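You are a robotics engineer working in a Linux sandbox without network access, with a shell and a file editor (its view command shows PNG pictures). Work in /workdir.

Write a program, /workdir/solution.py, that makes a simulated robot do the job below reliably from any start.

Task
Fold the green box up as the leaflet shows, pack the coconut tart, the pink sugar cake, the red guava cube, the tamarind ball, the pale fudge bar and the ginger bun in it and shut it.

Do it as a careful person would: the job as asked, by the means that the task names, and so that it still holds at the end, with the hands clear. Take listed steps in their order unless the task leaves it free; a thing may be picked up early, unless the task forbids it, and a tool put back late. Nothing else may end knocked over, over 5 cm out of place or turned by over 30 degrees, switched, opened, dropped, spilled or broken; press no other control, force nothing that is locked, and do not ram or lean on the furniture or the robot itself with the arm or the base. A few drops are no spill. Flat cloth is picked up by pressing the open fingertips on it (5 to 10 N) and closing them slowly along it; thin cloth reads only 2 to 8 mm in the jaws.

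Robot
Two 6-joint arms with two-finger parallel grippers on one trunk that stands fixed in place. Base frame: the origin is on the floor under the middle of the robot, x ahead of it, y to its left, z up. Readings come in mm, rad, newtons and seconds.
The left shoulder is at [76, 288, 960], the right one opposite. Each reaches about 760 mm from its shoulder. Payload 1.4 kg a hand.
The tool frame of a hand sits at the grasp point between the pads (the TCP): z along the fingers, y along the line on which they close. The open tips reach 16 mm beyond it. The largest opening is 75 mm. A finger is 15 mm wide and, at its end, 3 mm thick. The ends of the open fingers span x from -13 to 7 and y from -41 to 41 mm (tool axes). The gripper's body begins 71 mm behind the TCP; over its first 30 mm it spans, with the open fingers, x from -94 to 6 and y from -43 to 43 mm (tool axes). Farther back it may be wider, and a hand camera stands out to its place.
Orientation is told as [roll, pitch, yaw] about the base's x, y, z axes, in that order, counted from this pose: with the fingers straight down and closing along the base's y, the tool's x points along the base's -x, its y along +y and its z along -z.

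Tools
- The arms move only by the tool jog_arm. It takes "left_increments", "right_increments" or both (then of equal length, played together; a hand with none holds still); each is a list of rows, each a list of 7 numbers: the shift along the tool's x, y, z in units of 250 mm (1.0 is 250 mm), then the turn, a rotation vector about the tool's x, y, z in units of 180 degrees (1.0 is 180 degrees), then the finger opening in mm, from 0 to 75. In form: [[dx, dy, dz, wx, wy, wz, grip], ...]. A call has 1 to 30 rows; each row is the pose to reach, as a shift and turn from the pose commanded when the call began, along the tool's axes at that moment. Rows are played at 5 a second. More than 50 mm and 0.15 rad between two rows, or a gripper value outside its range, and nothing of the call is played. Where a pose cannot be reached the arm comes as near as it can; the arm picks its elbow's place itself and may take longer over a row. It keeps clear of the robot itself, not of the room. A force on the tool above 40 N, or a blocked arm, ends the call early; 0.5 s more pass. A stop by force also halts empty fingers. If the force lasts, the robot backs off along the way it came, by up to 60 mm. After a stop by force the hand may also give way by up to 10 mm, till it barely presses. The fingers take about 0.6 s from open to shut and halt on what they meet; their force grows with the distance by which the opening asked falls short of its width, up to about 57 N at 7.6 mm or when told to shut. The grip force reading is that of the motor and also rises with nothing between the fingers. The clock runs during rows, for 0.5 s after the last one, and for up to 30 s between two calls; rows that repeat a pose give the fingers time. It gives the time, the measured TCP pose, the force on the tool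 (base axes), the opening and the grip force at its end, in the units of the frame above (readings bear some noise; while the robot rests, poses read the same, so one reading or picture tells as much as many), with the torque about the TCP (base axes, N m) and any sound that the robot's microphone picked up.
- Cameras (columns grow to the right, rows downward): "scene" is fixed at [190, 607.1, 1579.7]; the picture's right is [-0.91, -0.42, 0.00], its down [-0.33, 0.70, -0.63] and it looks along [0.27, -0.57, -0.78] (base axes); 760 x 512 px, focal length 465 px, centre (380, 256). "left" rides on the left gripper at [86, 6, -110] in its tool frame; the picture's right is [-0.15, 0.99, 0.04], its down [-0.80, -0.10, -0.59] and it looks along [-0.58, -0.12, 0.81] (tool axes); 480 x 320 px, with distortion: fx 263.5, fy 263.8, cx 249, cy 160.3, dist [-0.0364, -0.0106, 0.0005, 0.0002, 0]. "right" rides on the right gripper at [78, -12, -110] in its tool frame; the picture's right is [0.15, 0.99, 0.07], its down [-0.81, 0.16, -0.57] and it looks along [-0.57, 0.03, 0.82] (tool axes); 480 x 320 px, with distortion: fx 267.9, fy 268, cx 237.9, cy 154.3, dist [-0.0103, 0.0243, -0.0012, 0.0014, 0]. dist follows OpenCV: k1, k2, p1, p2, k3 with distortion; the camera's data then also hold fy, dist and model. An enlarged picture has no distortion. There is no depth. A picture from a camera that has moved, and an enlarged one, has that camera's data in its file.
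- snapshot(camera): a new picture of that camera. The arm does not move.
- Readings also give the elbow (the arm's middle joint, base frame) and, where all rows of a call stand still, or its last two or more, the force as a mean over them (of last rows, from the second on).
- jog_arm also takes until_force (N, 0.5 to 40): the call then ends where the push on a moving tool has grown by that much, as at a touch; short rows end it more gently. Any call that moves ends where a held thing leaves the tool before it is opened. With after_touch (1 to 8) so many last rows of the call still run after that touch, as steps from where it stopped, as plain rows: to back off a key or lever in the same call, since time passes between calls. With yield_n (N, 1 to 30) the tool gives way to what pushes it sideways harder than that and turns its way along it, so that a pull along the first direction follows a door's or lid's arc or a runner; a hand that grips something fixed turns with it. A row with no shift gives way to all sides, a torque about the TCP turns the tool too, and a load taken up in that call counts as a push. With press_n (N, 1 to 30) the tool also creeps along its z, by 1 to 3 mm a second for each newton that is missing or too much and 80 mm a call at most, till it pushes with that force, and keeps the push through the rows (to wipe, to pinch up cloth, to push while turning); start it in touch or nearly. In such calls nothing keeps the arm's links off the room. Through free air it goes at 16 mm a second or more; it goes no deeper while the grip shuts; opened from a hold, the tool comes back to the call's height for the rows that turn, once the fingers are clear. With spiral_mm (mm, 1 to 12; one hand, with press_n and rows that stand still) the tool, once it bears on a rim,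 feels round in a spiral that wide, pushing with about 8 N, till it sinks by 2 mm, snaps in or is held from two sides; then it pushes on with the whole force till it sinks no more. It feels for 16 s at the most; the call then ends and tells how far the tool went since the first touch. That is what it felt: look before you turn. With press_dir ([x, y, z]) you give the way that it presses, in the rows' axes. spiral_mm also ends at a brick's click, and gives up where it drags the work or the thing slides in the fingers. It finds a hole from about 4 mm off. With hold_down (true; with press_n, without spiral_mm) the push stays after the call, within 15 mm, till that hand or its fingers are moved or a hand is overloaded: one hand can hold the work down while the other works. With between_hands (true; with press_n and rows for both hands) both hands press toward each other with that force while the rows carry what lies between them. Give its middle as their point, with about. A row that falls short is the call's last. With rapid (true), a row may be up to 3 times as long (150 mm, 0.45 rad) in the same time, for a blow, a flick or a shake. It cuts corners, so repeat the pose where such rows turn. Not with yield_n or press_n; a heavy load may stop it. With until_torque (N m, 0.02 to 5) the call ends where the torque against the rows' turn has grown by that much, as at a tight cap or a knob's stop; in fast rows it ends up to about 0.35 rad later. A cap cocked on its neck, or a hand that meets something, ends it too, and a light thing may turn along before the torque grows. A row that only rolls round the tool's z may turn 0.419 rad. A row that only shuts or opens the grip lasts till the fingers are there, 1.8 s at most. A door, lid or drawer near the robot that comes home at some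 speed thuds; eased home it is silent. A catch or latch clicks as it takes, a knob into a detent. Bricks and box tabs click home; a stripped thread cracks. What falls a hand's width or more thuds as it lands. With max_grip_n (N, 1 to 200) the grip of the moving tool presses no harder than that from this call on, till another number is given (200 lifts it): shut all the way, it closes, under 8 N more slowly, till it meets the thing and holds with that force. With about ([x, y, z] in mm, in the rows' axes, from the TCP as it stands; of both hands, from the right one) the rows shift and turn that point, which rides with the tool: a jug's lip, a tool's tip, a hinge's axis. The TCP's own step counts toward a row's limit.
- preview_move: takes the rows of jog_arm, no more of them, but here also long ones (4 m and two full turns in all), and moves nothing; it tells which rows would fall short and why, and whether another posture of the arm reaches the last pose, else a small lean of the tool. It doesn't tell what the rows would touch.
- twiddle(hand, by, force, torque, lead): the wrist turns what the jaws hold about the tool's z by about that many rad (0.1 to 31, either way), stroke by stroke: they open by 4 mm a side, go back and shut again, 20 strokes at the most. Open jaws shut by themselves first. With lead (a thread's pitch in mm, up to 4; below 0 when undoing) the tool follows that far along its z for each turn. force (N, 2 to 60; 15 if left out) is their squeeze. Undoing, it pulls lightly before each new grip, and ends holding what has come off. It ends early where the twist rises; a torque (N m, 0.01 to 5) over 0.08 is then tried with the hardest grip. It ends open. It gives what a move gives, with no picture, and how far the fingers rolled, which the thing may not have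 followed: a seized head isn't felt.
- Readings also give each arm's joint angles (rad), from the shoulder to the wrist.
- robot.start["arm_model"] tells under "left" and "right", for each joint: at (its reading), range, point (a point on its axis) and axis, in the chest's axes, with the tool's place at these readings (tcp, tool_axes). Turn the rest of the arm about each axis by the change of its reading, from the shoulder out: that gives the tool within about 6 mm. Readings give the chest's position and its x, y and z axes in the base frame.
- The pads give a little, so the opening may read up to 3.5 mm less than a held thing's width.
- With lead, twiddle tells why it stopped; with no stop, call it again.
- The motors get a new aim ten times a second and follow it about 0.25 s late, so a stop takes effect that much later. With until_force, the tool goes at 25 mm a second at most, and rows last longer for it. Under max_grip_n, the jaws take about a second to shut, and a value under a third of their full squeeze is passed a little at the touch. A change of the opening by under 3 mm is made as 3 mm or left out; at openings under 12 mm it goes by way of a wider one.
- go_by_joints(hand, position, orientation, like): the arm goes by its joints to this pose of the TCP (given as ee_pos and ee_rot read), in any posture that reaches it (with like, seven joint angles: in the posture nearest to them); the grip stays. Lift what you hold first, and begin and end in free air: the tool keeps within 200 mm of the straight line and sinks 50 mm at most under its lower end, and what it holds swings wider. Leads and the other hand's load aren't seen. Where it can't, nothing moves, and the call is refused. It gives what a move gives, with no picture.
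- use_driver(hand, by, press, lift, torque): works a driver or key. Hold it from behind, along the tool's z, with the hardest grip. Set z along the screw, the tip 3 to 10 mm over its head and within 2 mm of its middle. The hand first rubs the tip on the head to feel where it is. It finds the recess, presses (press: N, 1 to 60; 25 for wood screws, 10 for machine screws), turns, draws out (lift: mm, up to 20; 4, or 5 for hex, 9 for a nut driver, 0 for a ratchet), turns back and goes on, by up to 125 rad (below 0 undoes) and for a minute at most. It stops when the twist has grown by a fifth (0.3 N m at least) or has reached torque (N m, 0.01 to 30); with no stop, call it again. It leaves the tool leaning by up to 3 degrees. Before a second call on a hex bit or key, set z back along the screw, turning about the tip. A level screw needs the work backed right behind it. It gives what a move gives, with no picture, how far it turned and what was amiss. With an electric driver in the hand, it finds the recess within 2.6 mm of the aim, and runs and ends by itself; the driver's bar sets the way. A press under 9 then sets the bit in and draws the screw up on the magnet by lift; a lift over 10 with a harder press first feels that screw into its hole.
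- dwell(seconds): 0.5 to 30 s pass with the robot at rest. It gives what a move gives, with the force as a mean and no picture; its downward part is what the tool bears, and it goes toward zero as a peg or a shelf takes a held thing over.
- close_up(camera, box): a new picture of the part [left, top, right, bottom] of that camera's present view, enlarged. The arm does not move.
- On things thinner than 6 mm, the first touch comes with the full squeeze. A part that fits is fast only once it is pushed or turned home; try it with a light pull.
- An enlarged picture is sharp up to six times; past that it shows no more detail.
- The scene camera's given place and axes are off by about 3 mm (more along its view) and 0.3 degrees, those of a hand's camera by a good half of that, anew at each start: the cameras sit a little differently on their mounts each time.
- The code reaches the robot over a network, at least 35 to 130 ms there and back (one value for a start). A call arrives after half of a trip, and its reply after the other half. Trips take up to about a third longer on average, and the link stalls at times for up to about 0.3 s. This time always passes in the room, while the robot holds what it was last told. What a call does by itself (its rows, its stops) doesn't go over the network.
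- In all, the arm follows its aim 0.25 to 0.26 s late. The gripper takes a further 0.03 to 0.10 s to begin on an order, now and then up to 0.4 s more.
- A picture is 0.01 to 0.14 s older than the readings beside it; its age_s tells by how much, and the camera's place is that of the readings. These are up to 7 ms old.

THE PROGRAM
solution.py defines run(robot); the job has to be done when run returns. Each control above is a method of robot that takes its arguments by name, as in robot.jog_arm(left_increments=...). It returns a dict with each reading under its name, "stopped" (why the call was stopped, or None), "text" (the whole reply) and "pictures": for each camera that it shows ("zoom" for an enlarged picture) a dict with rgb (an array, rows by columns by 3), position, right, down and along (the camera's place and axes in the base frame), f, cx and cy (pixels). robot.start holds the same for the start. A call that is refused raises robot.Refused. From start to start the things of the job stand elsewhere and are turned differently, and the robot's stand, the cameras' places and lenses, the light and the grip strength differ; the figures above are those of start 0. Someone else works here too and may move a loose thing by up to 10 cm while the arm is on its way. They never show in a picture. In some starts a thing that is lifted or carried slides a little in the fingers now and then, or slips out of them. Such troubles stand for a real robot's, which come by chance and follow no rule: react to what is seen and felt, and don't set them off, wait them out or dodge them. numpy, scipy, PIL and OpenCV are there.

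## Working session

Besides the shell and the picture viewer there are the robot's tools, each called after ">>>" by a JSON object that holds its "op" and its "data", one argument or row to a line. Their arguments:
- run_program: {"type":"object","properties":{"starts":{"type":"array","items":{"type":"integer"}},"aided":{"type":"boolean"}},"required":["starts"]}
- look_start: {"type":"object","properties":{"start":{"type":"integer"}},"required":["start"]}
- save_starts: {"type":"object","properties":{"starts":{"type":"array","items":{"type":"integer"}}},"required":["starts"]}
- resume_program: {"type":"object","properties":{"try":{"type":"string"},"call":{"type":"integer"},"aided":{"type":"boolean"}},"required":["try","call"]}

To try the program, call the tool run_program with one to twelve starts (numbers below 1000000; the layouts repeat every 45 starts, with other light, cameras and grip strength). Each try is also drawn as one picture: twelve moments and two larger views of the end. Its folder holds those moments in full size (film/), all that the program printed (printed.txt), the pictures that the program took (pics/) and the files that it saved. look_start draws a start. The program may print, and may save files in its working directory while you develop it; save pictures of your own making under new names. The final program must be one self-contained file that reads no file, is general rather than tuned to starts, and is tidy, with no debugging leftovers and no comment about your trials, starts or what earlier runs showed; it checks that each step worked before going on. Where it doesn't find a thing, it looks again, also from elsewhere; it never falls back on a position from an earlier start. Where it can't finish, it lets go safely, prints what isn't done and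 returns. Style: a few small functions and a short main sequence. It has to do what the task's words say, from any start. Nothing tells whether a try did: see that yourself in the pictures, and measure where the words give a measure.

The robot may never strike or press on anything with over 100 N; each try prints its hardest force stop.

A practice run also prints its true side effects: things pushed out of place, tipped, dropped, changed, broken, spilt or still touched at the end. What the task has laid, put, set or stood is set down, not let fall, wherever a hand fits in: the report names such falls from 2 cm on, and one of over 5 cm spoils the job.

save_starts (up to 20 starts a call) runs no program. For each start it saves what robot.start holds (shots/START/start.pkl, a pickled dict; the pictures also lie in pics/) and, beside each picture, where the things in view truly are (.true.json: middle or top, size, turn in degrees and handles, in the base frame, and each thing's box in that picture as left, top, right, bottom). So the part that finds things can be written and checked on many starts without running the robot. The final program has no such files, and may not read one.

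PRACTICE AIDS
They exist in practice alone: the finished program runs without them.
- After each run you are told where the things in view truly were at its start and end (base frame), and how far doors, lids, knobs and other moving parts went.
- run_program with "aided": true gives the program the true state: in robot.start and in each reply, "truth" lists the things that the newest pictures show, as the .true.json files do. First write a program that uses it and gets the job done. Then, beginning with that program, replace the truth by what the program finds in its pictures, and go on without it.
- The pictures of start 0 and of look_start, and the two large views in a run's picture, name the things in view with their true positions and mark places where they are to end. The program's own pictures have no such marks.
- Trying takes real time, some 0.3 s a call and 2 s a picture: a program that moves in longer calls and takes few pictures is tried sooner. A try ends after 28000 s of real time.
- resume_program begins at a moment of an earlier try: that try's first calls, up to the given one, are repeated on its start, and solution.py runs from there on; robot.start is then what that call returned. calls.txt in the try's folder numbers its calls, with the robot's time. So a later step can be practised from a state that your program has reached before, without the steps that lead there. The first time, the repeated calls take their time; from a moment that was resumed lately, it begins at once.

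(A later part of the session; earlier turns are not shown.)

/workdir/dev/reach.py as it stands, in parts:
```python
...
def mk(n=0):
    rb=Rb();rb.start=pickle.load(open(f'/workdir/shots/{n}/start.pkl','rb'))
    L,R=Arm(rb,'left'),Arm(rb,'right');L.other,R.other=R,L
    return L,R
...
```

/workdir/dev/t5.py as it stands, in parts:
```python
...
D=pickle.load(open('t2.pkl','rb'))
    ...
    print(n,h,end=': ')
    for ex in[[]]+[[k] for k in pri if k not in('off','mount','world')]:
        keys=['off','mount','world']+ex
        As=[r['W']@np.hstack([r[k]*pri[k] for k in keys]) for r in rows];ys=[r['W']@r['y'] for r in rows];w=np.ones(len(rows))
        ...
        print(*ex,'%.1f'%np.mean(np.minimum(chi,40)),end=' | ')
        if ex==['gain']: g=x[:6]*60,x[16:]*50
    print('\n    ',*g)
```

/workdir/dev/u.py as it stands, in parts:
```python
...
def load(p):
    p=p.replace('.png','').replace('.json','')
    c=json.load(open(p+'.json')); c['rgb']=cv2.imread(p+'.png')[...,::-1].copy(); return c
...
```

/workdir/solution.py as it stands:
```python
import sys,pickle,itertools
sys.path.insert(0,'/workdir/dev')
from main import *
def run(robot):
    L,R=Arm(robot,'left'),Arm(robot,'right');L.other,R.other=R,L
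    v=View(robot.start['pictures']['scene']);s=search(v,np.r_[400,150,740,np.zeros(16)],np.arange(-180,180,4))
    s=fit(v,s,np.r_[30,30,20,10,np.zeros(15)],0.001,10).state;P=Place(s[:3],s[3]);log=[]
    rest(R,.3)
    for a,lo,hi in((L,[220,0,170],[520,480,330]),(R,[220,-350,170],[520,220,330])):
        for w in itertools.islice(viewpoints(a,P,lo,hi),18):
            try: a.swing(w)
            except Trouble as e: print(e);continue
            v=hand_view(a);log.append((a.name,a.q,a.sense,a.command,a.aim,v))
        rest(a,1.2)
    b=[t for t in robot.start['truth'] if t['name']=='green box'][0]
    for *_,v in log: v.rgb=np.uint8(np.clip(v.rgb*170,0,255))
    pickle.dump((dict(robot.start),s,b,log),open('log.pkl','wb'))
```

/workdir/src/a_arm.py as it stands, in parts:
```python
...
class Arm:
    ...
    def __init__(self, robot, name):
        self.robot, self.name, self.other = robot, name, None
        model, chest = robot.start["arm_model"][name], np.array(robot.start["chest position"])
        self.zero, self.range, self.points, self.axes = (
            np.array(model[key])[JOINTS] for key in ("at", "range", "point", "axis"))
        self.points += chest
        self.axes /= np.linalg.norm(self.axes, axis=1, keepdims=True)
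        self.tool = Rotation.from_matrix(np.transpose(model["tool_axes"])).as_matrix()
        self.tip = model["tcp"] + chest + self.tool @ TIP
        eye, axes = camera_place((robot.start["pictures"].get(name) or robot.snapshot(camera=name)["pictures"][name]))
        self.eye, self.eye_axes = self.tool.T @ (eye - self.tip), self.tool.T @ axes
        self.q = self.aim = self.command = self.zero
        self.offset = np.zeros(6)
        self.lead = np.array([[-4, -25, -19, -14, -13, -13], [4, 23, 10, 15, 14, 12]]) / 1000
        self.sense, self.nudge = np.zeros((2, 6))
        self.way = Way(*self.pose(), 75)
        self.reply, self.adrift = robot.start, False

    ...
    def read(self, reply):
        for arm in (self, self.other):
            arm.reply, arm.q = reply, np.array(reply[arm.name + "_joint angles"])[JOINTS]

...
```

```bash
cd /workdir/dev && python3 - <<'E'
s=open('t5.py').read()
s=s.replace("keys=['off','mount','world']+ex","keys=['off','mount','world','lag','sag']+ex").replace("not in('off','mount','world')","not in('off','mount','world','lag','sag')").replace("if ex==['gain']: g=x[:6]*60,x[16:]*50","if ex==['len0']: g=x[:6]*60,x[6:12]*2,x[16:22]*10,x[22:28]*10,x[28:]*10")
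exec(s)
import pickle
for n in(0,2,11,14):
    st=pickle.load(open(f'/workdir/shots/{n}/start.pkl','rb'))
    for h in('left','right'):
        m=st['arm_model'][h];print(n,h,np.array(m['point'])[0],np.array(m['axis'][0])*1000,np.array(m['tcp'])+st['chest position']-st[h+'_ee_pos'],D[n,h][0].eye, np.array(m['at'])-st[h+'_joint angles'])
E
```

```text
0 left: 5.5 | mount2 5.5 | gain 4.8 | quad 5.2 | play 5.3 | tilt0 4.8 | tilt1 5.3 | tilt2 5.6 | tilt3 5.5 | tilt4 5.5 | tilt5 5.5 | len0 5.3 | len1 5.5 | len2 5.6 | len3 5.5 | len4 5.5 | len5 5.5 | 
     [ -3.5 -23.1  20.8 -18.4  -6.6  21.9] [-3.7 -0.7  1.5  0.2  0.3  0.1] [-1.4 -2.6  0.  -2.5 -1.8 -7.8] [ 0.   2.3  0.6 10.7 -0.2  0.8] [2.6 1.2 1.1]
0 right: 13.1 | mount2 13.2 | gain 10.9 | quad 11.2 | play 13.0 | tilt0 9.9 | tilt1 13.1 | tilt2 13.2 | tilt3 12.7 | tilt4 10.2 | tilt5 11.3 | len0 7.0 | len1 11.0 | len2 11.7 | len3 12.1 | len4 10.4 | len5 8.0 | 
     [ -9.   -4.2  -2.7 -66.6 -10.2  25.1] [-1.3 -0.6 -0.   1.5 -0.8  0.2] [-3.7 -0.3  1.  -0.2 -4.8 -5.4] [ 0.   1.7 -0.9  9.5  0.3 -0.2] [-18.8  -0.6   1.5]
2 left: 9.2 | mount2 8.8 | gain 7.7 | quad 8.6 | play 8.2 | tilt0 8.1 | tilt1 8.6 | tilt2 8.7 | tilt3 8.8 | tilt4 7.4 | tilt5 8.5 | len0 2.0 | len1 6.4 | len2 7.9 | len3 7.6 | len4 6.8 | len5 6.7 | 
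     [ -3.9 -22.1   9.6  45.1  21.2  46.4] [-3.3 -1.5  0.  -1.   1.4  0.1] [-2.  -2.   0.6 -1.2 -1.  -0.2] [ 0.   1.7  1.1 11.5  0.4 -0.4] [14.6 -1.6 -2.2]
2 right: 21.5 | mount2 20.0 | gain 18.5 | quad 20.3 | play 20.7 | tilt0 20.1 | tilt1 21.3 | tilt2 20.9 | tilt3 21.4 | tilt4 19.1 | tilt5 21.5 | len0 12.7 | len1 18.8 | len2 21.4 | len3 21.0 | len4 19.0 | len5 17.9 | 
     [  -9.    17.7  -23.8  134.7   14.6 -101.7] [ 0.1 -0.2  2.4  2.7  1.7 -0.1] [-2.2 -0.4  2.4  4.4 -3.6 -0.6] [ 0.   0.5 -0.  -2.6  0.1  0.3] [20.1  8.5 -3.1]
11 left: 8.5 | mount2 8.4 | gain 7.8 | quad 7.5 | play 7.2 | tilt0 8.4 | tilt1 8.5 | tilt2 8.1 | tilt3 8.3 | tilt4 8.3 | tilt5 8.2 | len0 5.3 | len1 7.8 | len2 8.3 | len3 8.4 | len4 8.2 | len5 8.2 | 
     [  3.8 -12.9 -16.9  20.8  13.7 -28.9] [-2.1 -2.4 -0.6  2.  -0.4  0.5] [ -4.1  -2.5  -0.3  -4.5  -5.  -10.3] [ 0.   0.9  7.6  5.8 13.7  0.1] [11.5 -1.6  0.6]
11 right: 5.2 | mount2 5.1 | gain 4.7 | quad 4.7 | play 5.1 | tilt0 5.1 | tilt1 5.1 | tilt2 5.1 | tilt3 5.2 | tilt4 5.0 | tilt5 5.2 | len0 4.2 | len1 4.8 | len2 5.2 | len3 5.0 | len4 5.0 | len5 4.9 | 
     [-10.2  -7.9  17.5  16.4 -12.9  34. ] [-1.7  0.4 -0.   0.   0.7 -0. ] [ -4.1  -3.   -1.8  -3.   -4.6 -12.3] [ 0.   0.7 -1.3  5.3  3.1  1. ] [ 6.7  0.3 -1.2]
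14 left: 2.2 | mount2 2.1 | gain 1.7 | quad 1.9 | play 2.0 | tilt0 1.8 | tilt1 2.1 | tilt2 2.2 | tilt3 2.1 | tilt4 1.9 | tilt5 2.1 | len0 2.0 | len1 2.0 | len2 2.0 | len3 2.1 | len4 2.0 | len5 2.1 | 
     [ -6.  -11.5  -8.3  21.4  -3.8  45.4] [-2.6 -2.   1.1  1.2 -1.1  0.3] [-2.6 -2.3 -1.   0.6  0.4  3. ] [  0.    1.3   0.9   5.2 -13.4  -0.5] [ 4.2  0.  -3.5]
14 right: 4.7 | mount2 4.7 | gain 4.7 | quad 4.3 | play 4.6 | tilt0 4.3 | tilt1 4.5 | tilt2 4.7 | tilt3 3.8 | tilt4 4.2 | tilt5 4.7 | len0 3.7 | len1 4.1 | len2 4.4 | len3 4.5 | len4 4.1 | len5 4.3 | 
     [  5.3  -5.8  -7.2  29.9  16.  -63.5] [ 1.8 -1.9  0.5  2.3 -0.9  0.2] [-1.6 -2.2  0.1  1.7 -1.1  3.6] [ 0.   1.1  2.8 -0.3  1.8 -1.8] [9.7 0.  0.7]
0 left [ 60.  300.  -40.9] [    0.     0. -1000.] [0.  0.  0.1] [  86.     6.9 -125.5] [-0. -0.  0.  0.  0.  0.  0.]
0 right [  60.  -300.   -40.9] [   0.    0. 1000.] [0.1 0.1 0.1] [  77.2  -12.  -125.5] [ 0. -0.  0. -0. -0. -0. -0.]
2 left [ 60.  300.  -40.9] [    0.     0. -1000.] [0.2 0.1 0. ] [  85.8   13.1 -126.3] [-0.  0.  0. -0. -0.  0. -0.]
2 right [  60.  -300.   -40.9] [   0.    0. 1000.] [0.1 0.1 0. ] [  82.    -3.1 -122.5] [ 0.  0.  0.  0.  0. -0.  0.]
11 left [ 60.  300.  -40.9] [    0.     0. -1000.] [ 0.1 -0.1  0.1] [  81.     9.9 -126.5] [ 0.  0.  0. -0. -0. -0. -0.]
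11 right [  60.  -300.   -40.9] [   0.    0. 1000.] [ 0.3 -0.2  0. ] [  81.2   -7.5 -125.5] [-0. -0.  0.  0.  0.  0.  0.]
14 left [ 60.  300.  -40.9] [    0.     0. -1000.] [ 0.1 -0.2 -0.2] [  78.5    4.8 -127.5] [ 0.  0.  0.  0. -0. -0. -0.]
14 right [  60.  -300.   -40.9] [   0.    0. 1000.] [ 0.   0.  -0.1] [  75.7  -11.6 -125.7] [-0. -0.  0. -0.  0.  0.  0.]
```

```bash
cd /workdir/dev && for f in front1 front2 back1 lower1 wings2 pack1; do echo "#### $f"; cat $f.py; done
```

```text
#### front1
import sys,os
sys.path.insert(0,'/workdir/dev')
from steps import *
def push(x,arm,steps,f,cap):
    for tag,way,n in steps:
        for k in range(3):
            arm.go(way._replace(force=f*n),speed=60)
            err=(way.p-arm.pose()[0])@n;f=float(np.clip(f+.17*err,0,cap))
            if err<7: break
        x.st('%s k%d f%.1f'%(tag,k,f),*FW[:4],h='right')
    return f
def run(robot):
    x=Ex(robot);L,R=x.L,x.R;unpark(x);P=x.look()
    c=Crease(P,(-106.5,35),-X,Y);rest=81
    L.swing(c.pinch(rest,100,45));L.settle(c.pinch(rest,55,45),3);L.go(c.pinch(rest,16,45));grip(L,0)
    w=c.pinch(90,16);L.go(w,pitched(P,w,8),pitched(P,w,19),speed=60)
    def F(u,z,t=50,g=0):
        Rr=lean(P.yaw+80,t,-1);return Way(P.at(-30,-81.5-u,z)-Rr[:,1]*np.sign(Rr[2,1])*g/2,Rr,g)
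    N=lambda a:P.R@[0,-polar(a+90)[0],polar(a+90)[1]]
    def C(h,h2,h3,t=50,g=0):
        e=42.5*polar(h)+7.3*polar(h+h2)+41*polar(h+h2+h3)+[0,1.5]
        a=max(h+h2+h3,105-t);p=e-18*polar(a)+4*polar(a-90)
        return (h,h2,h3),F(*p,t,g),N(h+h2+h3)
    R.swing(F(150,60));R.settle(F(110,25),4);R.go(C(26,7,6)[1],speed=60)
    L.go(pitched(P,w,8),c.pinch(rest,16)._replace(force=-3*Z),speed=40);x.st('down',*FW,h='right')
    f=push(x,R,[C(h,7,6) for h in(35,47,59,70)],3,8)
    R.go(R.way,wait=6);x.st('held',*FW,h='right');x.st('L')
    R.go(C(50,2,2)[1],F(85,35),speed=60)
    grip(L,45);L.go(c.pinch(rest,100,45));print(angs(x),x.look())
#### front2
import sys,os
sys.path.insert(0,'/workdir/dev')
from steps import *
def run(robot):
    x=Ex(robot);L,R=x.L,x.R;P=x.look();brief(x,'right',FW[:3])
    def F(u,z,t=50,g=40):
        Rr=lean(P.yaw+88,t,-1);return Way(P.at(-10,-81.5-u,z)-Rr[:,1]*np.sign(Rr[2,1])*g/2,Rr,g,0*Z,np.sign(Rr[2,1])*g/2)
    N=lambda a:P.R@[0,-polar(a+90)[0],polar(a+90)[1]]
    def C(h,h2,h3,t=50):
        e=42.5*polar(h)+7.3*polar(h+h2)+41*polar(h+h2+h3)+[0,1.5]
        a=max(h+h2+h3,105-t);p=e-14*polar(a)+3*polar(a-90)
        return F(*p,t)._replace(force=N(h+h2+h3))
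    def path(*keys): return [C(*v) for a,b in zip(keys,keys[1:]) for v in np.linspace(a,b,int(np.linalg.norm(C(*a).p-C(*b).p)/2)+1,endpoint=False)]
    H=lambda z,f=0:Way(P.at(0,35,z),turn(P.R@X,-15)@upright(P.R@-X),0,-f*Z)
    L.swing(H(100));L.settle(H(18),4);L.go(H(3),H(3,20),speed=30)
    R.swing(F(95,45));R.settle(F(82,42),4);R.go(C(33,2,2)._replace(force=0*Z),speed=50)
    try: follow(R,path((33,2,2,50),(65,6,5,45),(91,7,6,36),(93,50,10,33),(93,92,10,32),(93,92,40,31)),1.5,15)
    except Trouble as e: print(e)
    x.st('L');print(angs(x),x.look())
#### back1
import sys,os
sys.path.insert(0,'/workdir/dev')
from steps import *
def run(robot):
    x=Ex(robot);L,R=x.L,x.R
    if robot.start['t']>0:
        w=R.way._replace(force=0*Z);R.go(w);R.go(w._replace(grip=12),speed=999);R.go(w._replace(grip=45),speed=12,max_grip_n=200);x.st('open',*FW[:3],h='right')
        w=R.way;R.go(w._replace(p=w.p-70*w.R[:,2]),w._replace(p=w.p+[-40,-300,120]))
    print(angs(x));P=x.look();print(P)
    L.swing(hold(P,0,110,45));L.settle(hold(P,0,58,45),3);L.go(hold(P,0,18,45));grip(L,0);x.st('grip',*FW[:3])
    Q=Place(np.array([385,165,P.origin[2]]),0)
    L.go(hold(P,0,up=3),hold(Q,0,up=3),speed=80)
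    a=most(L,lambda a:hold(Q,a+3),range(90,50,-2))
    L.go(*(hold(Q,b) for b in np.linspace(0,a,9)),wait=4);R.swing(prop(Q,47,back=90));R.settle(prop(Q,47),3);x.st(a,'back wall','lid')
    L.go(*(hold(Q,b) for b in np.linspace(a,.58*a,4)));x.st('back','back wall','lid')
    grip(L,45);L.go(hold(Q,.58*a,70,45));x.st('off','back wall','lid')
    park(x)
#### lower1
import sys,os
sys.path.insert(0,'/workdir/dev')
from steps import *
LID=('back wall','lid','lid flap','left lid wing','right lid wing','left side','right side')
def run(robot):
    x=Ex(robot);L,R=x.L,x.R
    if robot.start['t']: L.read(robot.start);L.lose_track();print(L.q,L.pose()[0],angs(x,LID))
    unpark(x);Q=x.look()
    if robot.start['t']:
      for n in('right lid wing','lid flap'):
        L.swing(cre(Q,n).pinch(90,90,75))
        if (ang(x,n) or 0)<75: rest=raise_(x,n,22);over(x,n,rest,None,Q,top=152)
    P=x.look();c=cre(P,'lid flap')
    if robot.start['t']==0: R.swing(prop(P,47))
    L.swing(c.pinch(89,100,45));L.settle(c.pinch(89,60,45),3);L.go(c.pinch(89,22,45));grip(L,0)
    R.go(prop(P,47,back=140))
    L.go(*(pitched(P,c.pinch(89,22),-a) for a in(15,30,45)),speed=80);x.st('up',*LID)
    grip(L,45);L.go(pitched(P,c.pinch(89,80,45),-45));print(angs(x,LID));P=x.look()
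    def K(b,l,off=4,r=125,t=40,f=0):
        y,z=[81.5,1.5]+43.5*polar(b)+r*polar(b+l)+off*polar(b+l-90)
        return Way(P.at(0,y,z),P.R@turn(X,-t)@turn(Y,-15)@upright(-X),0,f*P.R@[0,*polar(b+l+90)])
    L.go(K(70,0,r=210,t=0),K(45,0,30,r=210),K(45,0,30))
    W=lambda z,g,f=0:Way(P.at(-20,-77.8,z),P.R@turn(Y,-30)@upright(-X),g,-f*Z)
    R.swing(W(90,40));R.settle(W(60,40),3);R.go(W(28,40));grip(R,0,25);x.st('hold',*LID,h='right')
    for b,l in((45,0),(60,3),(75,4),(88,6),(88,18),(88,28)):
        L.go(K(b,l,f=1.5),speed=80);x.st((b,l),*LID)
    grip(R,40);R.go(W(60,40),W(60,40)._replace(p=P.at(-20,-200,80)))
    for b,l in((88,40),(88,50),(86,62),(84,74),(84,84),(86,90)):
        L.go(K(b,l,f=2),speed=60);x.st((b,l),*LID)
    for f in(2,6,12):
        L.go(K(90,90,f=f),speed=30,wait=1);x.st(f,*LID);print([l for l in L.reply['text'].split('\n') if 'heard' in l])
    robot.snapshot(camera='right')
    L.go(K(90,90,20),K(90,90,120),speed=50);print(angs(x,LID));park(x)
#### wings2
import sys,os
sys.path.insert(0,'/workdir/dev')
from steps import *
LID=('back wall','lid','lid flap','left lid wing','right lid wing')
def run(robot):
    x=Ex(robot);L,R=x.L,x.R;unpark(x);Q=x.look()
    if robot.start['t']==0: R.swing(prop(Q,47))
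    for n,top,cx in(('right lid wing',92,430),('left lid wing',92,390),('lid flap',140,390)):
        rest=raise_(x,n,22);over(x,n,rest,None,Place(np.array([cx,*Q.origin[1:]]),0),top=top)
    c=cre(x.look(),'lid flap')
    L.go(c.straddle(48,20,70,z=60));L.settle(c.straddle(48,20,70,z=15),3)
    L.go(c.straddle(48,20,70),c.straddle(48,20,70,press=20),speed=30)
    L.go(c.straddle(48,20,21,press=20),speed=20,wait=6,max_grip_n=200);x.st('iron',*LID)
    L.go(c.straddle(48,20,70,press=20),speed=30);L.go(c.straddle(48,20,70),c.straddle(48,20,70,z=60))
    P=x.look();c=cre(P,'lid flap')
    L.swing(c.pinch(100,100,45));L.settle(c.pinch(100,60,45),3);L.go(c.pinch(100,22,45));grip(L,0)
    R.go(prop(P,47,back=140))
    L.go(*(pitched(P,c.pinch(100,22),-a) for a in(15,30,40)),speed=80)
    P=Place(np.array([365,175,P.origin[2]]),0);c=cre(P,'lid flap');L.go(pitched(P,c.pinch(100,22),-40))
    grip(L,45);L.go(pitched(P,c.pinch(100,80,45),-40));print(angs(x,LID),x.look())
#### pack1
import sys,os,json
sys.path.insert(0,'/workdir/dev')
from steps import *
SW=('ginger bun','red guava cube','tamarind ball','pale fudge bar','pink sugar cake','coconut tart')
SLOT={'ginger bun':(0,38),'red guava cube':(58,35),'tamarind ball':(-58,35),'pale fudge bar':(56,-22),'pink sugar cake':(-56,-22),'coconut tart':(0,-22)}
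def reachy(az,t): return turn(Z,az)@turn(Y,-t)@DOWN
def aim(a,p,azs,g,t0=0):
    rad=np.degrees(np.arctan2(*(p-a.points[0])[1::-1]));best=[]
    for az in range(-80,81,10):
        off=min(abs((az+rad-z+90)%180-90) for z in azs) if azs else 0
        for t in range(t0,43,3):
            w=Way(p,reachy(az+rad,t),g)
            if all(a.solve(w._replace(p=p+12*np.array([*polar(rad),0])+d)) is not None for d in(0*Z,-60*w.R[:,2]+25*Z)): best.append((t+.8*off+.05*abs(az),az,t,w));break
    b=min(best,key=lambda v:v[0]);print('aim',b[1:3],end=' ');return b[-1],b[2]
def run(robot):
    x=Ex(robot);L,R=x.L,x.R;L.go(L.way._replace(p=L.way.p+20*Z));park(x,False);P=x.look()
    T0={t['name']:t for t in json.load(open('/workdir/shots/0/pics/000_scene.true.json'))['things']}
    def tr(n):
        t=[t for t in robot.snapshot(camera='right').get('truth',[]) if t['name']==n];return (P.R.T@(t[0]['centre']-P.origin)).round() if t else None,t and t[0]['tilt']
    for n in SW:
        t=T0[n];c=np.array(t['centre'])+[-3,12,0];rnd=t['size'][0]==t['size'][1]
        _,t0=aim(R,P.at(*SLOT[n],10),[],0)
        w,t0=aim(R,c,[] if rnd else [t['yaw']]+[t['yaw']+90]*(t['size'][0]<42),t['size'][0]+20,t0);w=w._replace(p=c+(c[2]-741)/polar(t0)[0]*w.R[:,2]);up=lambda w,d,z=0:w._replace(p=w.p-d*w.R[:,2]+z*Z)
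        R.swing(up(w,60,25));R.settle(up(w,32),3);R.settle(w,3);grip(R,0,3,1.6);print(n,R.width,R.squeeze,end=' ');wd=R.width
        h=R.pose()[0][2]-t['foot_top_z'][0]
        w=w._replace(grip=0);R.go(up(w,0,15),up(w,60,25),speed=80);print(R.width,R.squeeze,end=' ')
        q,_=aim(R,P.at(*SLOT[n],3+h),[],0,t0)
        q=q._replace(p=q.p+10*q.R[:,2]*[1,1,0]+4*Z)
        R.swing(up(q,25,55));R.settle(up(q,0,30),3);R.settle(q,3);print(R.width,end=' ')
        grip(R,wd+10);R.go(up(R.way,30,10),up(R.way,60,40));print(tr(n))
    R.swing(Way(P.at(0,-220,150),lean(P.yaw+80,48,-1),0));pic(x);print(x.look())
```

```bash
cd /workdir/dev && for f in phase1 phase2b phase2d press1 dry; do echo "#### $f"; cat $f.py; done; ls -t ../runs | head -3; ls ../runs/065* ../runs/058*
```

```text
#### phase1
import sys,os
sys.path.insert(0,'/workdir/dev')
from steps import *
LID=('back wall','lid','left lid wing','right lid wing','left side','right side')
def run(robot):
    x=Ex(robot);L,R=x.L,x.R;P=x.look()
    K=lambda *a,**k:lidway(P,*a,**k)
    def st(t):
        Q=x.look();print(t,*((P.R.T@(a.pose()[0]-a.way.p)).round() for a in(L,R)),angs(x,LID),Q.origin[:2].round(),Q.yaw,boxpose(robot.snapshot(camera='scene'))[2])
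    W=lambda y,z,f=0:Way(P.at(0,y,z),lean(P.yaw+80,48,-1),0,f*P.R@Y)
    R.swing(W(-130,90));R.settle(W(-95,30),3);R.go(W(-82,30),speed=30)
    L.swing(K(50,0,0,dr=90));L.go(K(36,0,33,15,dr=70),K(36,0,33,15))
    keys=((38,0,33),(60,3,8),(75,5,-9),(88,8,-22),(88,28,-22),(88,48,-15))
    L.go(*(K(*k,f=2*(k[0]>40)) for k in keys),speed=80,wait=8);st('held')
    L.go(K(70,38,-15),K(52,28,-5),K(52,28,-5,25),speed=60);L.go(K(52,28,-5,25,dr=60));R.go(W(-110,40),W(-130,120));st('free')
    P=x.look();b0,l0=[v or d for v,d in zip(angs(x,LID[:2]),(52,28))]
    def T(side,b,l,out=0,f=0,dn=0):
        s,d=(105,20) if side>0 else (105,14)
        y,z=[81.5,1.5]+43.5*polar(b)+s*polar(b+l)+d*polar(b+l+90)
        Rr=turn(X,-np.interp(b+l,[80,130],[25,0]))@upright(-X) if side>0 else turn(X,np.interp(b+l,[80,130],[40,24]))@turn(Y,-19)@upright(-Y)
        return Way(P.at(side*(107.5+1.5*side+out),y,z),P.R@Rr,0,P.R@[-side*f,0,-dn])
    for a,sd in((L,1),(R,-1)):
        w=T(sd,b0,l0,26);a.swing(w._replace(p=w.p-80*w.R[:,2],R=turn(Y,-8-8*sd)@w.R if sd>0 else w.R));a.settle(w,3)
    two=lambda *ks,n=4:L.go_both([T(1,*k) for k in ks],[T(-1,*k) for k in ks],n)
    two((b0,l0,20),(b0,l0,10,7,1),(b0,l0,0,10,2.5));st('sq');pic(x)
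    for b,l in((72,32),(90,38),(90,55),(90,72)):
        two((b,l,0,10,2.5),n=6);st((b,l))
    pic(x)
    two((90,72,0,0,0),(90,72,20));st('off');pic(x)
#### phase2b
import sys,os
sys.path.insert(0,'/workdir/dev')
from steps import *
LID=('back wall','lid','left lid wing','right lid wing')
import pack1
def run(robot):
    x=Ex(robot);L,R=x.L,x.R;P=x.look()
    if P.yaw<40: R.swing(Way(P.at(0,-220,150),lean(P.yaw+80,48,-1),0));grip(R,0);unpark(x)
    def st(t):
        Q=x.look();print(t,angs(x,LID),Q.origin[:2].round(),Q.yaw,boxpose(robot.snapshot(camera='scene'))[2])
    Q=Place(np.array([425,205,P.origin[2]]),85)
    if P.yaw<40:
        K=lambda *a,**k:lidway(P,*a,**k)
        W=lambda y,z,f=0:Way(P.at(0,y,z),lean(P.yaw+80,48,-1),0,f*P.R@Y)
        R.swing(W(-130,90));R.settle(W(-95,30),3);R.go(W(-82,30),speed=30)
        L.swing(K(50,0,0,dr=90));L.go(K(36,0,33,15,dr=70),K(36,0,33,15))
        keys=((38,0,33),(60,3,8),(75,5,-9),(88,8,-22),(88,28,-22),(88,45,-15),(88,54,-8))
        L.go(*(K(*k,f=2*(k[0]>40)) for k in keys),speed=80,wait=10);st('held')
        L.go(K(70,45,-15),K(52,30,-5),K(52,28,-5,25),speed=60);L.go(K(52,28,-5,25,dr=60));R.go(W(-110,40),W(-220,150));st('free')
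        P=x.look()
        side=lambda P:Crease(P,(106.5,-10),X,Y)
        c=side(P);L.swing(c.pinch(100,180,36));L.settle(c.pinch(90,55,36),3);L.go(c.pinch(90,27,36));grip(L,0)
        L.go(*(side(Place(P.origin+t*(Q.origin-P.origin),P.yaw+t*(Q.yaw-P.yaw))).pinch(90,28) for t in(.25,.5,.75,1)),speed=70);L.settle(L.way,3)
        grip(L,36);L.go(side(Q).pinch(90,70,36),L.way._replace(p=Q.at(170,0,150),grip=0))
    P=x.look() if robot.start['t'] else Q;b0,l0=[v or d for v,d in zip(angs(x,LID[:2]),(50,31))];print(P,b0,l0)
    def T(side,b,l,out=0,f=0,dn=0):
        y,z=[81.5,1.5]+43.5*polar(b)+95*polar(b+l)+15*polar(b+l+90)
        return Way(P.at(side*(105+out),y,z),P.R@turn(X,-np.interp(b+l,[100,170],[48,32]))@turn(Y,22*side)@upright(Y),0,P.R@[-side*f,0,-dn])
    for a,sd in((L,1),(R,-1)):
        a.swing(T(sd,b0,l0,70));a.settle(T(sd,b0,l0,32),3)
    keys=[(b0,l0,22,0,0),(b0+3,l0+3,0,8,0),(72,36,0,8,1),(88,40,0,8,1),(90,60,0,8,1),(90,80,0,8,1.5)]
    fix=np.zeros((2,3))
    for i,(a,b) in enumerate(zip(keys,keys[1:])):
        for k in np.linspace(a,b,5)[1:]:
            ws=[T(sd,*k) for sd in(1,-1)]
            L.go_both(*([w._replace(p=w.p+P.R@f)] for w,f in zip(ws,fix)),2)
            e=np.array([P.R.T@(w.p-h.pose()[0]) for w,h in zip(ws,(L,R))]);e0=e.round()
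            e[:,0]=e[:,0].mean()
            if i<2: e[:,2]-=e[:,2].mean()
            fix+=.6*e
        print(*-e0,end=' ');st(b[1]);[robot.snapshot(camera=h) for h in('left','right')]
        if e0[0,0]-e0[1,0]>45: break
    L.go_both(*([h.way._replace(force=0*Z,p=h.pose()[0]+o*sd*P.R@X) for o in(0,30)] for h,sd in((L,1),(R,-1))),4);st('off')
    park(x);st('end')
#### phase2d
import sys,os
sys.path.insert(0,'/workdir/dev')
from steps import *
LID=('back wall','lid','left lid wing','right lid wing')
def run(robot):
    x=Ex(robot);L,R=x.L,x.R;P=x.look()
    def st(t):
        Q=x.look();print(t,angs(x,LID),Q.origin[:2].round(),Q.yaw,boxpose(robot.snapshot(camera='scene'))[2])
    Q=Place(np.array([425,205,P.origin[2]]),62)
    if P.yaw>70:
        side=lambda P:Crease(P,(106.5,-10),X,Y)
        c=side(P);L.swing(c.pinch(100,140,36));L.settle(c.pinch(90,55,36),3);L.go(c.pinch(90,27,36));grip(L,0)
        L.go(*(side(Place(P.origin+t*(Q.origin-P.origin),P.yaw+t*(Q.yaw-P.yaw))).pinch(90,28) for t in(.25,.5,.75,1)),speed=70);L.settle(L.way,3)
        grip(L,36);L.go(side(Q).pinch(90,70,36),L.way._replace(p=Q.at(160,20,120),grip=0))
    P=x.look() if robot.start['t'] else Q
    b0,l0=[v or d for v,d in zip(angs(x,LID[:2]),(48,26))];print(P,b0,l0)
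    def T(side,b,l,out=0,f=0,dn=0,tau=21):
        y,z=[81.5,1.5]+43.5*polar(b)+(92+6*side)*polar(b+l)+38*polar(b+l+90)
        lam=np.interp(b+l,[74,150,175],[74,3,0] if side>0 else [47,-24,-18])+(21-tau)*(1.2 if side<0 else 0)
        return Way(P.at(side*(101+out+(21-tau)*.75),y,z),P.R@turn(X,-lam)@turn(Y,tau*side)@upright(Y),0,P.R@[-side*f,0,-dn])
    for a,sd in((L,1),(R,-1)):
        a.swing(T(sd,b0,l0,70));a.settle(T(sd,b0,l0,38),3)
    keys=[(b0,l0,28,0,0,21),(b0+3,l0+3,0,8,0,21),(72,40,0,8,0,21),(88,50,0,8,.5,21),(90,62,0,8,1,21),(90,64,0,8,1,6),(90,86,0,8,2,6)]
    fix=np.zeros((2,3))
    for i,(a,b) in enumerate(zip(keys,keys[1:])):
        for k in np.linspace(a,b,5)[1:]:
            ws=[T(sd,*k) for sd in(1,-1)]
            L.go_both(*([w._replace(p=w.p+P.R@f)] for w,f in zip(ws,fix)),3)
            e=np.array([P.R.T@(w.p-h.pose()[0]) for w,h in zip(ws,(L,R))]);e0=e.round()
            e[:,0]=e[:,0].mean()
            if i<2: e[:,2]-=e[:,2].mean()
            fix+=.6*e
        print(*-e0,end=' ');st(b[1]);[robot.snapshot(camera=h) for h in('left','right')]
        if e0[0,0]-e0[1,0]>45: break
    L.go_both(*([h.way._replace(force=0*Z,p=h.pose()[0]+o*sd*P.R@X) for o in(0,20)] for h,sd in((L,1),(R,-1))),4);st('off')
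    L.go(T(1,90,86,40,tau=6)._replace(R=T(1,60,60).R));park(x);st('end')
#### press1
import sys,os
sys.path.insert(0,'/workdir/dev')
from steps import *
LID=('back wall','lid','lid flap','left lid wing','right lid wing')
def run(robot):
    x=Ex(robot);L,R=x.L,x.R;P=x.look()
    def st(t):
        Q=x.look();print(t,angs(x,LID),Q.origin[:2].round(),Q.yaw,boxpose(robot.snapshot(camera='scene'))[2],(P.R.T@(L.pose()[0]-P.origin)).round())
    R.swing(Way(np.array([300,-100,900.]),turn(Z,45)@DOWN,0));unpark(x)
    W=lambda y,z,f=0:Way(P.at(0,y,z),DOWN,0,-f*Z)
    L.swing(W(0,150));L.settle(W(0,110),4)
    for y,z,f in((0,85,2),(-5,65,2),(-8,48,3),(-8,46,6),(-8,46,10)):
        L.go(W(y,z,f),speed=40,wait=.6);st(z)
    L.go(L.way,wait=8)
    L.go(W(-8,50),W(-8,100));st('off')
    for i in range(3): L.go(L.way,wait=20);st('wait')
    park(x);st('end')
#### dry
import sys;sys.path.insert(0,'/workdir/dev')
import ex,core,runpy,pickle
from core import *
BODY=np.array([(x,y,z) for x in(-94,6) for y in(-43,43) for z in(-71,-101)]+[(x,y,z) for x in(66,106) for y in(-20,20) for z in(-100,-130)]+[(-90,y,-47) for y in(-26,26)])-TIP
class Rb:
    start=pickle.load(open('/workdir/shots/0/start.pkl','rb'))
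    def __getattr__(s,n): return lambda **k:s.start
log=dict(w=(1e9,),z=(1e9,),b=(1e9,))
def play(s,path,options,others=None):
    if others:
        for a,b in zip(path,others): play(s,[a],{});play(s.other,[b],{})
        return
    import traceback
    where=[f'{f.name}:{f.lineno}' for f in traceback.extract_stack() if 'core' not in f.filename and 'dry' not in f.filename][-1]
    po,Ro=s.other.pose();wo=po+Ro@([-44,0,-166]-TIP);bo=po+BODY@Ro.T
    for q,way in path:
        p,R,_=s.forward(q+s.offset);w=p+R@([-44,0,-166]-TIP);b=p+BODY@R.T
        for k,v in(('w',np.linalg.norm(w-wo)),('z',b[:,2].min()-736.3),('b',np.linalg.norm(b[:,None]-bo,axis=2).min())): log[k]=min(log[k],(round(v),where,(p-[385,280,736]).round().tolist(),R[:,0].round(1).tolist(),int(np.linalg.norm(b[:,None]-bo,axis=2).argmin())))
    s.aim,s.way=path[-1];s.q=s.command=s.aim
core.Arm.play=play
core.Arm.width=property(lambda s:float(sys.argv[4]) if len(sys.argv)>4 else 2.5)
def loc(s): s.O[:2]=[float(v) for v in sys.argv[1:3]];s.yaw=float(sys.argv[3]);s.B=turn(Z,s.yaw)
ex.Ex.loc=loc;ex.Ex.st=lambda *a,**k:None
import steps;steps.ang=lambda x,n:40;steps.boxpose=lambda r:(0,0,0)
_a=ex.arms
def arms(r):
    L,R=_a(r);L.q=L.aim=L.command=np.array([-1,0.0,1.75,1.25,1.57,0]);L.way=Way(*L.pose(),75);return L,R
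ex.arms=arms
try: runpy.run_path('/workdir/solution.py')['run'](Rb())
finally: print(log)
100_start2
100_start0
100_start14
../runs/058_start0:
calls.txt
film
film.png
pics
printed.txt
solution.py

../runs/065_start0:
calls.txt
film
film.png
pics
printed.txt
solution.py
```

```bash
cd /workdir/runs; for r in 042 046 058 062 065; do echo "#### $r"; cat ${r}_start0/solution.py; tail -c 1500 ${r}_start0/printed.txt; done; tail -n2 098_start0/calls.txt; ls -l --time-style=full-iso -d 04[0-6]* 08[0-3]*| cut -c30-
```

```text
#### 042
import sys,os
sys.path.insert(0,'/workdir/dev')
from steps import *
def run(robot):
    x=Ex(robot);z=x.O[2];L=x.L
    free(L)
    r=raise_(x,'right side',33)
    over(x,'right side',r)
    L.swing(Way(np.array([300,560,950.]),upright(-X),75))
    robot.close_up(camera='scene',box=[230,230,560,510])
.8 -0.2] F [-0. -1. 27.] 69.3 10.7 [12.9] [2. 0. 2.] -4.0 0
14 [108.1  14.8   4.9] e [-3.3 -5.2 -6.5] [-1.2 -0.1 -0.4] F [ 2.  1. 23.] 62.9 4.1 [40.8] [1. 0. 2.] -4.0 0
55 [102.3  18.3   3.1] e [-16.5  -1.7 -16.1] [-0.2  2.8 -0.4] F [ 1. -1.  5.] 0.0 33.5 [30.4] [-2.  2.  2.] -5.0 0
rest 30.4
shut [115.1  16.9  -4.3] e [-2.9 -3.1 -6. ] [-0.8  0.5  0.1] F [-1. -1. 26.] 71.3 11.6 [22.3] [ 6. -1.  2.] -4.0 0
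stopped in row 4 (left hand): the force on the tool passed its limit at 40 N (the readings are from after the stop); the commanded pose is now the measured one
rest 30.5
shut [114.2  17.   -4.6] e [-3.7 -3.  -6.3] [-0.7  1.1 -0.1] F [-2. -0. 27.] 57.9 9.6 [38.1] [5. 0. 2.] -5.0 0
14 [105.8  15.9   2.3] e [-11.4  -4.1  -7.7] [-1.   1.4 -0.1] F [ 1.  0. 23.] 44.7 3.8 [73.2] [5. 0. 2.] -5.0 0
55 [103.3  19.1   5.9] e [-15.5  -0.9 -13.3] [ 0.8  2.7 -0.3] F [ 1. -3. 12.] 5.7 20.0 [134.3] [1. 2. 2.] -6.0 0
rest 70.5
pre [106.4  18.7  29.2] e [-0.8 -1.3  0.2] [ 0.  -0.  -0.3] F [ 0. -2.  2.] 54.6 0.1 [54.7] [ 1. -1.  2.] -6.0 0
catch [98.4 20.7 29.1] e [-12.4   0.7   7.8] [0.4 2.4 0.2] F [-8. -1.  7.] 2.0 57.3 [87.2] [-11.   1.   2.] -6.0 0
r 27.059456328122792
143 [84.8 22.5 20.9] e [-0.1  2.5  2.6] [ 0.5 -0.3  0.7] F [3. 1. 4.] 2.0 57.2 [142.5] [5. 5. 2.] -6.0 0
back [110.1  19.3  30.4] e [ 1.  -0.7  1.5] [ 0.1 -0.3 -0.3] F [-7. -1.  1.] 2.0 57.0 [85.0] [2. 0. 2.] -7.0 0
off [119.3  19.   82.8] e [ 5.  -1.   1.2] [ 0.  -1.1 -0.3] F [ 0. -0. -3.] 45.3 0.1 [84.8] [2. 0. 2.] -7.0 0
#### 046
import sys,os
sys.path.insert(0,'/workdir/dev')
from steps import *
def run(robot):
    x=Ex(robot);z=x.O[2];L=x.L
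    carry(x,'right side',85,Place(np.array([385,280,z]),0));ears(x)
    N=('front wall','wall top','inner wall')
    fold.DEBUG=lambda t:x.st(t,*N)
    L.go(L.way._replace(p=L.way.p+30*Z))
    stroke(L,cre(x.look(),'inner wall'),40.5,0);x.st('off',*N)
    park(x)
.1 -1.3  0.4] F [-3. -3.  3.] 2.0 57.1 [-1.3, 88.1] [4. 3. 2.] -2.0 0
held [-90.5  54.   31.8] e [0.5 6.3 2.8] [1.2 0.1 0.7] F [ 4.  1. -1.] 2.0 56.9 [149.0, 90.0] [1. 2. 3.] -1.0 1
off [-73.4  78.9  88.8] e [ 0.2 -0.3 -1.2] [ 0.3 -0.9  0.1] F [ 0. -0. -4.] 29.9 0.0 [88.4, 81.2] [1. 2. 2.] -1.0 0
pinch [ 108.5 -112.8   29.9] e [-0.   0.2  0.9] [-0.2  0.   0.3] F [-3. -0.  1.] 2.0 56.8 [-0.3, 89.8] [1. 2. 2.] -1.0 0
held [ 91.  -45.1  30.4] e [-0.   2.6  1.4] [0.2 0.2 0.4] F [ 8. -1. -0.] 2.0 57.5 [149.7, 89.4] [-0.  3.  2.] -1.0 0
off [ 77.  -78.9  87.8] e [ 3.5  0.4 -2.2] [-0.1 -0.6  0. ] F [ 0.  1. -3.] 29.9 0.1 [88.1, 85.0] [2. 2. 2.] -1.0 0
pinch [109.5 112.1  28.9] e [ 1.  -0.9 -0.1] [-0.  -0.2  0.1] F [ 4.  0. -0.] 2.0 57.5 [0.2, 89.8] [2. 2. 2.] -1.0 0
held [95.2 52.8 29.5] e [4.2 5.1 0.5] [ 0.6 -0.8 -0.2] F [8. 3. 0.] 2.0 57.5 [150.2, 90.6] [2. 2. 2.] -1.0 0
off [75.4 79.6 88.4] e [ 1.9  0.4 -1.6] [ 0.1 -0.5  0.1] F [-1.  0. -2.] 29.9 0.1 [88.8, 85.1] [2. 2. 2.] -1.0 0
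shut [  -5.8 -143.6   -3.7] e [-5.8 -2.9 -3.8] [-2.6  2.2  1.3] F [ 1.  3. 28.] 67.8 11.6 [-0.0, 0.1, 0.0] [-1. -3.  2.] -1.0 0
14 [  -4.9 -137.     6.2] e [-4.9 -2.1 -5. ] [-0.   1.1  1.2] F [ 5. -4. 20.] 65.8 9.1 [-0.0, 13.4, 12.4] [-1. -3.  2.] -1.0 0
14 [  -5.  -137.3    6.3] e [-5.  -2.4 -4.9] [-0.1  1.1  1.2] F [ 5. -3. 19.] 65.8 9.4 [-0.0, 13.4, 12.4] [-1. -3.  2.] -1.0 0
off [   4.8 -142.3   59.1] e [ 4.8 -7.4  2.9] [-1.8 -0.9  0.5] F [-1. -1. -2.] 74.8 0.0 [0.0, 0.1, -0.0] [-1. -2.  2.] -1.0 0
#### 058
import sys,os
sys.path.insert(0,'/workdir/dev')
from steps import *
def run(robot):
    x=Ex(robot);L,R=x.L,x.R;P=x.look();brief(x,'right',FW[:3])
    def F(u,z,t=50,g=40):
        Rr=lean(P.yaw+88,t,-1);return Way(P.at(-10,-81.5-u,z)-Rr[:,1]*np.sign(Rr[2,1])*g/2,Rr,g,0*Z,np.sign(Rr[2,1])*g/2)
    N=lambda a:P.R@[0,-polar(a+90)[0],polar(a+90)[1]]
    def C(h,h2,h3,t=50):
        e=42.5*polar(h)+7.3*polar(h+h2)+41*polar(h+h2+h3)+[0,1.5]
        a=max(h+h2+h3,105-t);p=e-14*polar(a)+3*polar(a-90)
        return F(*p,t)._replace(force=N(h+h2+h3))
    def path(*keys): return [C(*v) for a,b in zip(keys,keys[1:]) for v in np.linspace(a,b,int(np.linalg.norm(C(*a).p-C(*b).p)/2)+1,endpoint=False)]
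    H=lambda z,f=0:Way(P.at(0,35,z),turn(P.R@X,-15)@upright(P.R@-X),0,-f*Z)
    L.swing(H(100));L.settle(H(18),4);L.go(H(3),H(3,20),speed=30)
    R.swing(F(95,45));R.settle(F(82,42),4);R.go(C(33,2,2)._replace(force=0*Z),speed=50)
    try: follow(R,path((33,2,2,50),(65,6,5,45),(91,7,6,36),(93,50,10,33),(93,92,10,32),(93,92,40,31)),1.5,15)
    except Trouble as e: print(e)
    x.st('L');print(angs(x),x.look())
 | 91.6 85.2 13.8
74/79 f15.0 s5.0 e 0 1 7 | 91.6 85.3 13.8
74/79 f15.0 s5.0 e 0 2 8 | 91.5 85.4 13.8
74/79 f15.0 s5.0 e 0 2 8 | 91.5 85.5 13.8
74/79 f15.0 s5.1 e 0 2 8 | 91.5 85.5 13.8
74/79 f15.0 s5.1 e 0 2 8 | 91.5 85.6 13.8
74/79 f15.0 s5.2 e 0 2 8 | 91.5 85.8 13.8
74/79 f15.0 s5.2 e 0 2 7 | 91.5 85.9 13.8
74/79 f15.0 s5.3 e 0 2 7 | 91.5 86.0 13.8
74/79 f15.0 s5.3 e 0 2 7 | 91.5 86.1 13.8
74/79 f15.0 s5.4 e -1 2 8 | 91.5 86.2 13.8
75/79 f15.0 s5.5 e -2 1 6 | 91.5 86.3 13.9
75/79 f15.0 s5.7 e 0 1 7 | 91.5 86.4 13.9
75/79 f15.0 s5.7 e 0 1 6 | 91.5 86.5 13.9
74/79 f15.0 s5.8 e 0 2 8 | 91.5 86.6 14.0
74/79 f15.0 s5.9 e 0 2 8 | 91.4 86.7 14.1
75/79 f15.0 s6.0 e 0 2 6 | 91.4 86.8 14.2
75/79 f15.0 s6.0 e 0 2 6 | 91.4 86.8 14.3
75/79 f15.0 s6.1 e 0 2 6 | 91.4 86.9 14.5
74/79 f15.0 s6.2 e 0 2 7 | 91.4 86.9 14.7
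75/79 f15.0 s6.3 e 0 1 7 | 91.4 87.0 15.0
74/79 f15.0 s6.4 e 0 2 7 | 91.4 87.0 15.4
74/79 f15.0 s6.4 e 0 3 7 | 91.4 87.0 15.7
75/79 f15.0 s6.5 e -1 2 6 | 91.4 87.0 16.1
76/79 f15.0 s6.5 e 0 1 5 | 91.3 87.0 16.6
76/79 f15.0 s6.6 e 0 0 4 | 91.3 86.9 17.3
76/79 f15.0 s6.6 e 0 1 4 | 91.3 86.9 17.9
75/79 f15.0 s6.7 e 0 2 5 | 91.3 86.8 19.1
75/79 f15.0 s6.7 e 1 4 5 | 91.2 86.5 20.5
76/79 f15.0 s6.6 e 3 4 3 | 91.2 85.9 23.1
76/79 f15.0 s6.3 e 4 5 1 | 91.1 84.8 27.6
78/79 f15.0 s5.8 e 6 1 -10 | 88.9 97.5 37.8
L [-3.5 37.  -2.5] e [-3.5  2.  -5.5] [ 0.4  0.8 -0.3] F [ 2. -0. 22.] 0.0 43.7
[88.9, 97.5, 37.8, 90.6, 91.1, 91.0, 91.4] Place(origin=array([385. , 286. , 736.3]), yaw=1.0)
#### 062
import sys,os
sys.path.insert(0,'/workdir/dev')
from steps import *
def run(robot):
    x=Ex(robot);L,R=x.L,x.R;P=x.look()
    def st(t): x.st(t,*FW[:3],h='right');[print(l) for l in R.reply['text'].split('\n') if not l.startswith(('left','right','chest','stops','t:'))]
    R.go(R.way,wait=3);st('w')
    for f in(30,20,14,10,7):
        grip(R,0,f,wait=3);st(f)
w [ -4.9 -67.3  21.9] e [ 0.4  0.6 -0.1] [ 0.1 -0.2  0. ] F [-6. -7.  1.] 8.6 57.1 [89.9, 71.2, 108.9] [ 0.  0. 44.] -2.0 31
30 [ -4.6 -68.3  20.9] e [ 0.7 -0.4 -1.1] [ 0.1 -0.  -0.1] F [-5. -5.  1.] 8.8 30.1 [89.9, 71.2, 108.9] [ 0.  0. 43.] -2.0 31
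20 [ -6.9 -69.7  21.7] e [-1.6 -1.8 -0.3] [-0.6  0.4  0. ] F [-10. -11.   1.] 8.8 23.2 [89.9, 71.2, 108.9] [-2. -2. 43.] -2.0 30
14 [ -7.4 -69.8  21.6] e [-2.1 -1.9 -0.4] [-0.5  0.5  0.1] F [2. 2. 1.] 9.0 13.4 [89.9, 71.2, 108.9] [-2. -2. 43.] -2.0 30
10 [ -6.  -70.1  21.7] e [-0.7 -2.2 -0.3] [-0.5  0.4 -0.1] F [1. 1. 1.] 9.0 12.6 [89.9, 71.2, 108.9] [-2. -2. 43.] -2.0 30
7 [ -6.8 -69.1  22. ] e [-1.5 -1.3 -0. ] [-0.3  0.3  0.1] F [5. 5. 0.] 9.5 7.3 [89.8, 71.6, 107.8] [-2. -2. 42.] -2.0 30
#### 065
import sys,os
sys.path.insert(0,'/workdir/dev')
from steps import *
def run(robot):
    x=Ex(robot);L,R=x.L,x.R
    if robot.start['t']>0:
        w=R.way._replace(force=0*Z);R.go(w);R.go(w._replace(grip=12),speed=999);R.go(w._replace(grip=45),speed=12,max_grip_n=200);x.st('open',*FW[:3],h='right')
        w=R.way;R.go(w._replace(p=w.p-70*w.R[:,2]),w._replace(p=w.p+[-40,-300,120]))
    print(angs(x));P=x.look();print(P)
    L.swing(hold(P,0,110,45));L.settle(hold(P,0,58,45),3);L.go(hold(P,0,18,45));grip(L,0);x.st('grip',*FW[:3])
    Q=Place(np.array([385,165,P.origin[2]]),0)
    L.go(hold(P,0,up=3),hold(Q,0,up=3),speed=80)
    a=most(L,lambda a:hold(Q,a+3),range(90,50,-2))
    L.go(*(hold(Q,b) for b in np.linspace(0,a,9)),wait=4);R.swing(prop(Q,47,back=90));R.settle(prop(Q,47),3);x.st(a,'back wall','lid')
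    L.go(*(hold(Q,b) for b in np.linspace(a,.58*a,4)));x.st('back','back wall','lid')
    grip(L,45);L.go(hold(Q,.58*a,70,45));x.st('off','back wall','lid')
    park(x)
open [ -6.5 -56.4  19.1] e [-1.2 -0.9 -2.9] [-0.4  0.3  0.1] F [ 7.  7. -3.] 44.7 0.1 [89.4, 81.1, 97.8] [-1.  8.  2.] -2.0 0
[None, 81.1, 97.8, None, None, 89.5, 90.0]
Place(origin=array([382. , 272. , 736.3]), yaw=-2.0)
grip [ -1.  -78.1  17.3] e [-1.  -0.3 -0.7] [-0.  -0.  -0.1] F [ 1. -1.  0.] 8.8 57.5 [89.5, 81.3, 99.3] [2. 0. 4.] -2.0 0
84 [  5.9 -23.3 161.9] e [2.1 0.8 1.6] [ 0.4  0.1 -0.1] F [-3. -5.  3.] 8.8 57.3 [78.5, None] [ 12. -29.  86.] 0.0 82
back [   5.1 -119.8  137.5] e [-2.  -2.9  5.9] [-1.4 -0.4 -1.4] F [ 6.  1. -1.] 8.8 56.9 [46.4, None] [  9. -80.  69.] -1.0 49
off [ 11.2 -75.8 167.2] e [5.5 2.1 1.3] [ 0.5 -1.   0.8] F [ 0. -1. -4.] 44.7 0.1 [44.6, None] [ 10. -79.  59.] 0.0 45
1049 1457.6 s snapshot
1050 1457.7 s snapshot
 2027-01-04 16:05:26.100850266 +0000 040_start0
 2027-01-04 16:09:23.760860290 +0000 041_start0
 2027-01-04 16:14:52.140874140 +0000 042_start0
 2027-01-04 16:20:43.912888977 +0000 043_start0
 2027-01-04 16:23:28.020895899 +0000 044_start0
 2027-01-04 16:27:10.088905266 +0000 045_start0
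 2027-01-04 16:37:38.812931784 +0000 046_start0
 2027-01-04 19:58:03.874309639 +0000 080_start0
 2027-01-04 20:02:34.062321035 +0000 081_start0
 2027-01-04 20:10:19.166340652 +0000 082_start0
 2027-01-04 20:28:48.306387434 +0000 083_start0
```

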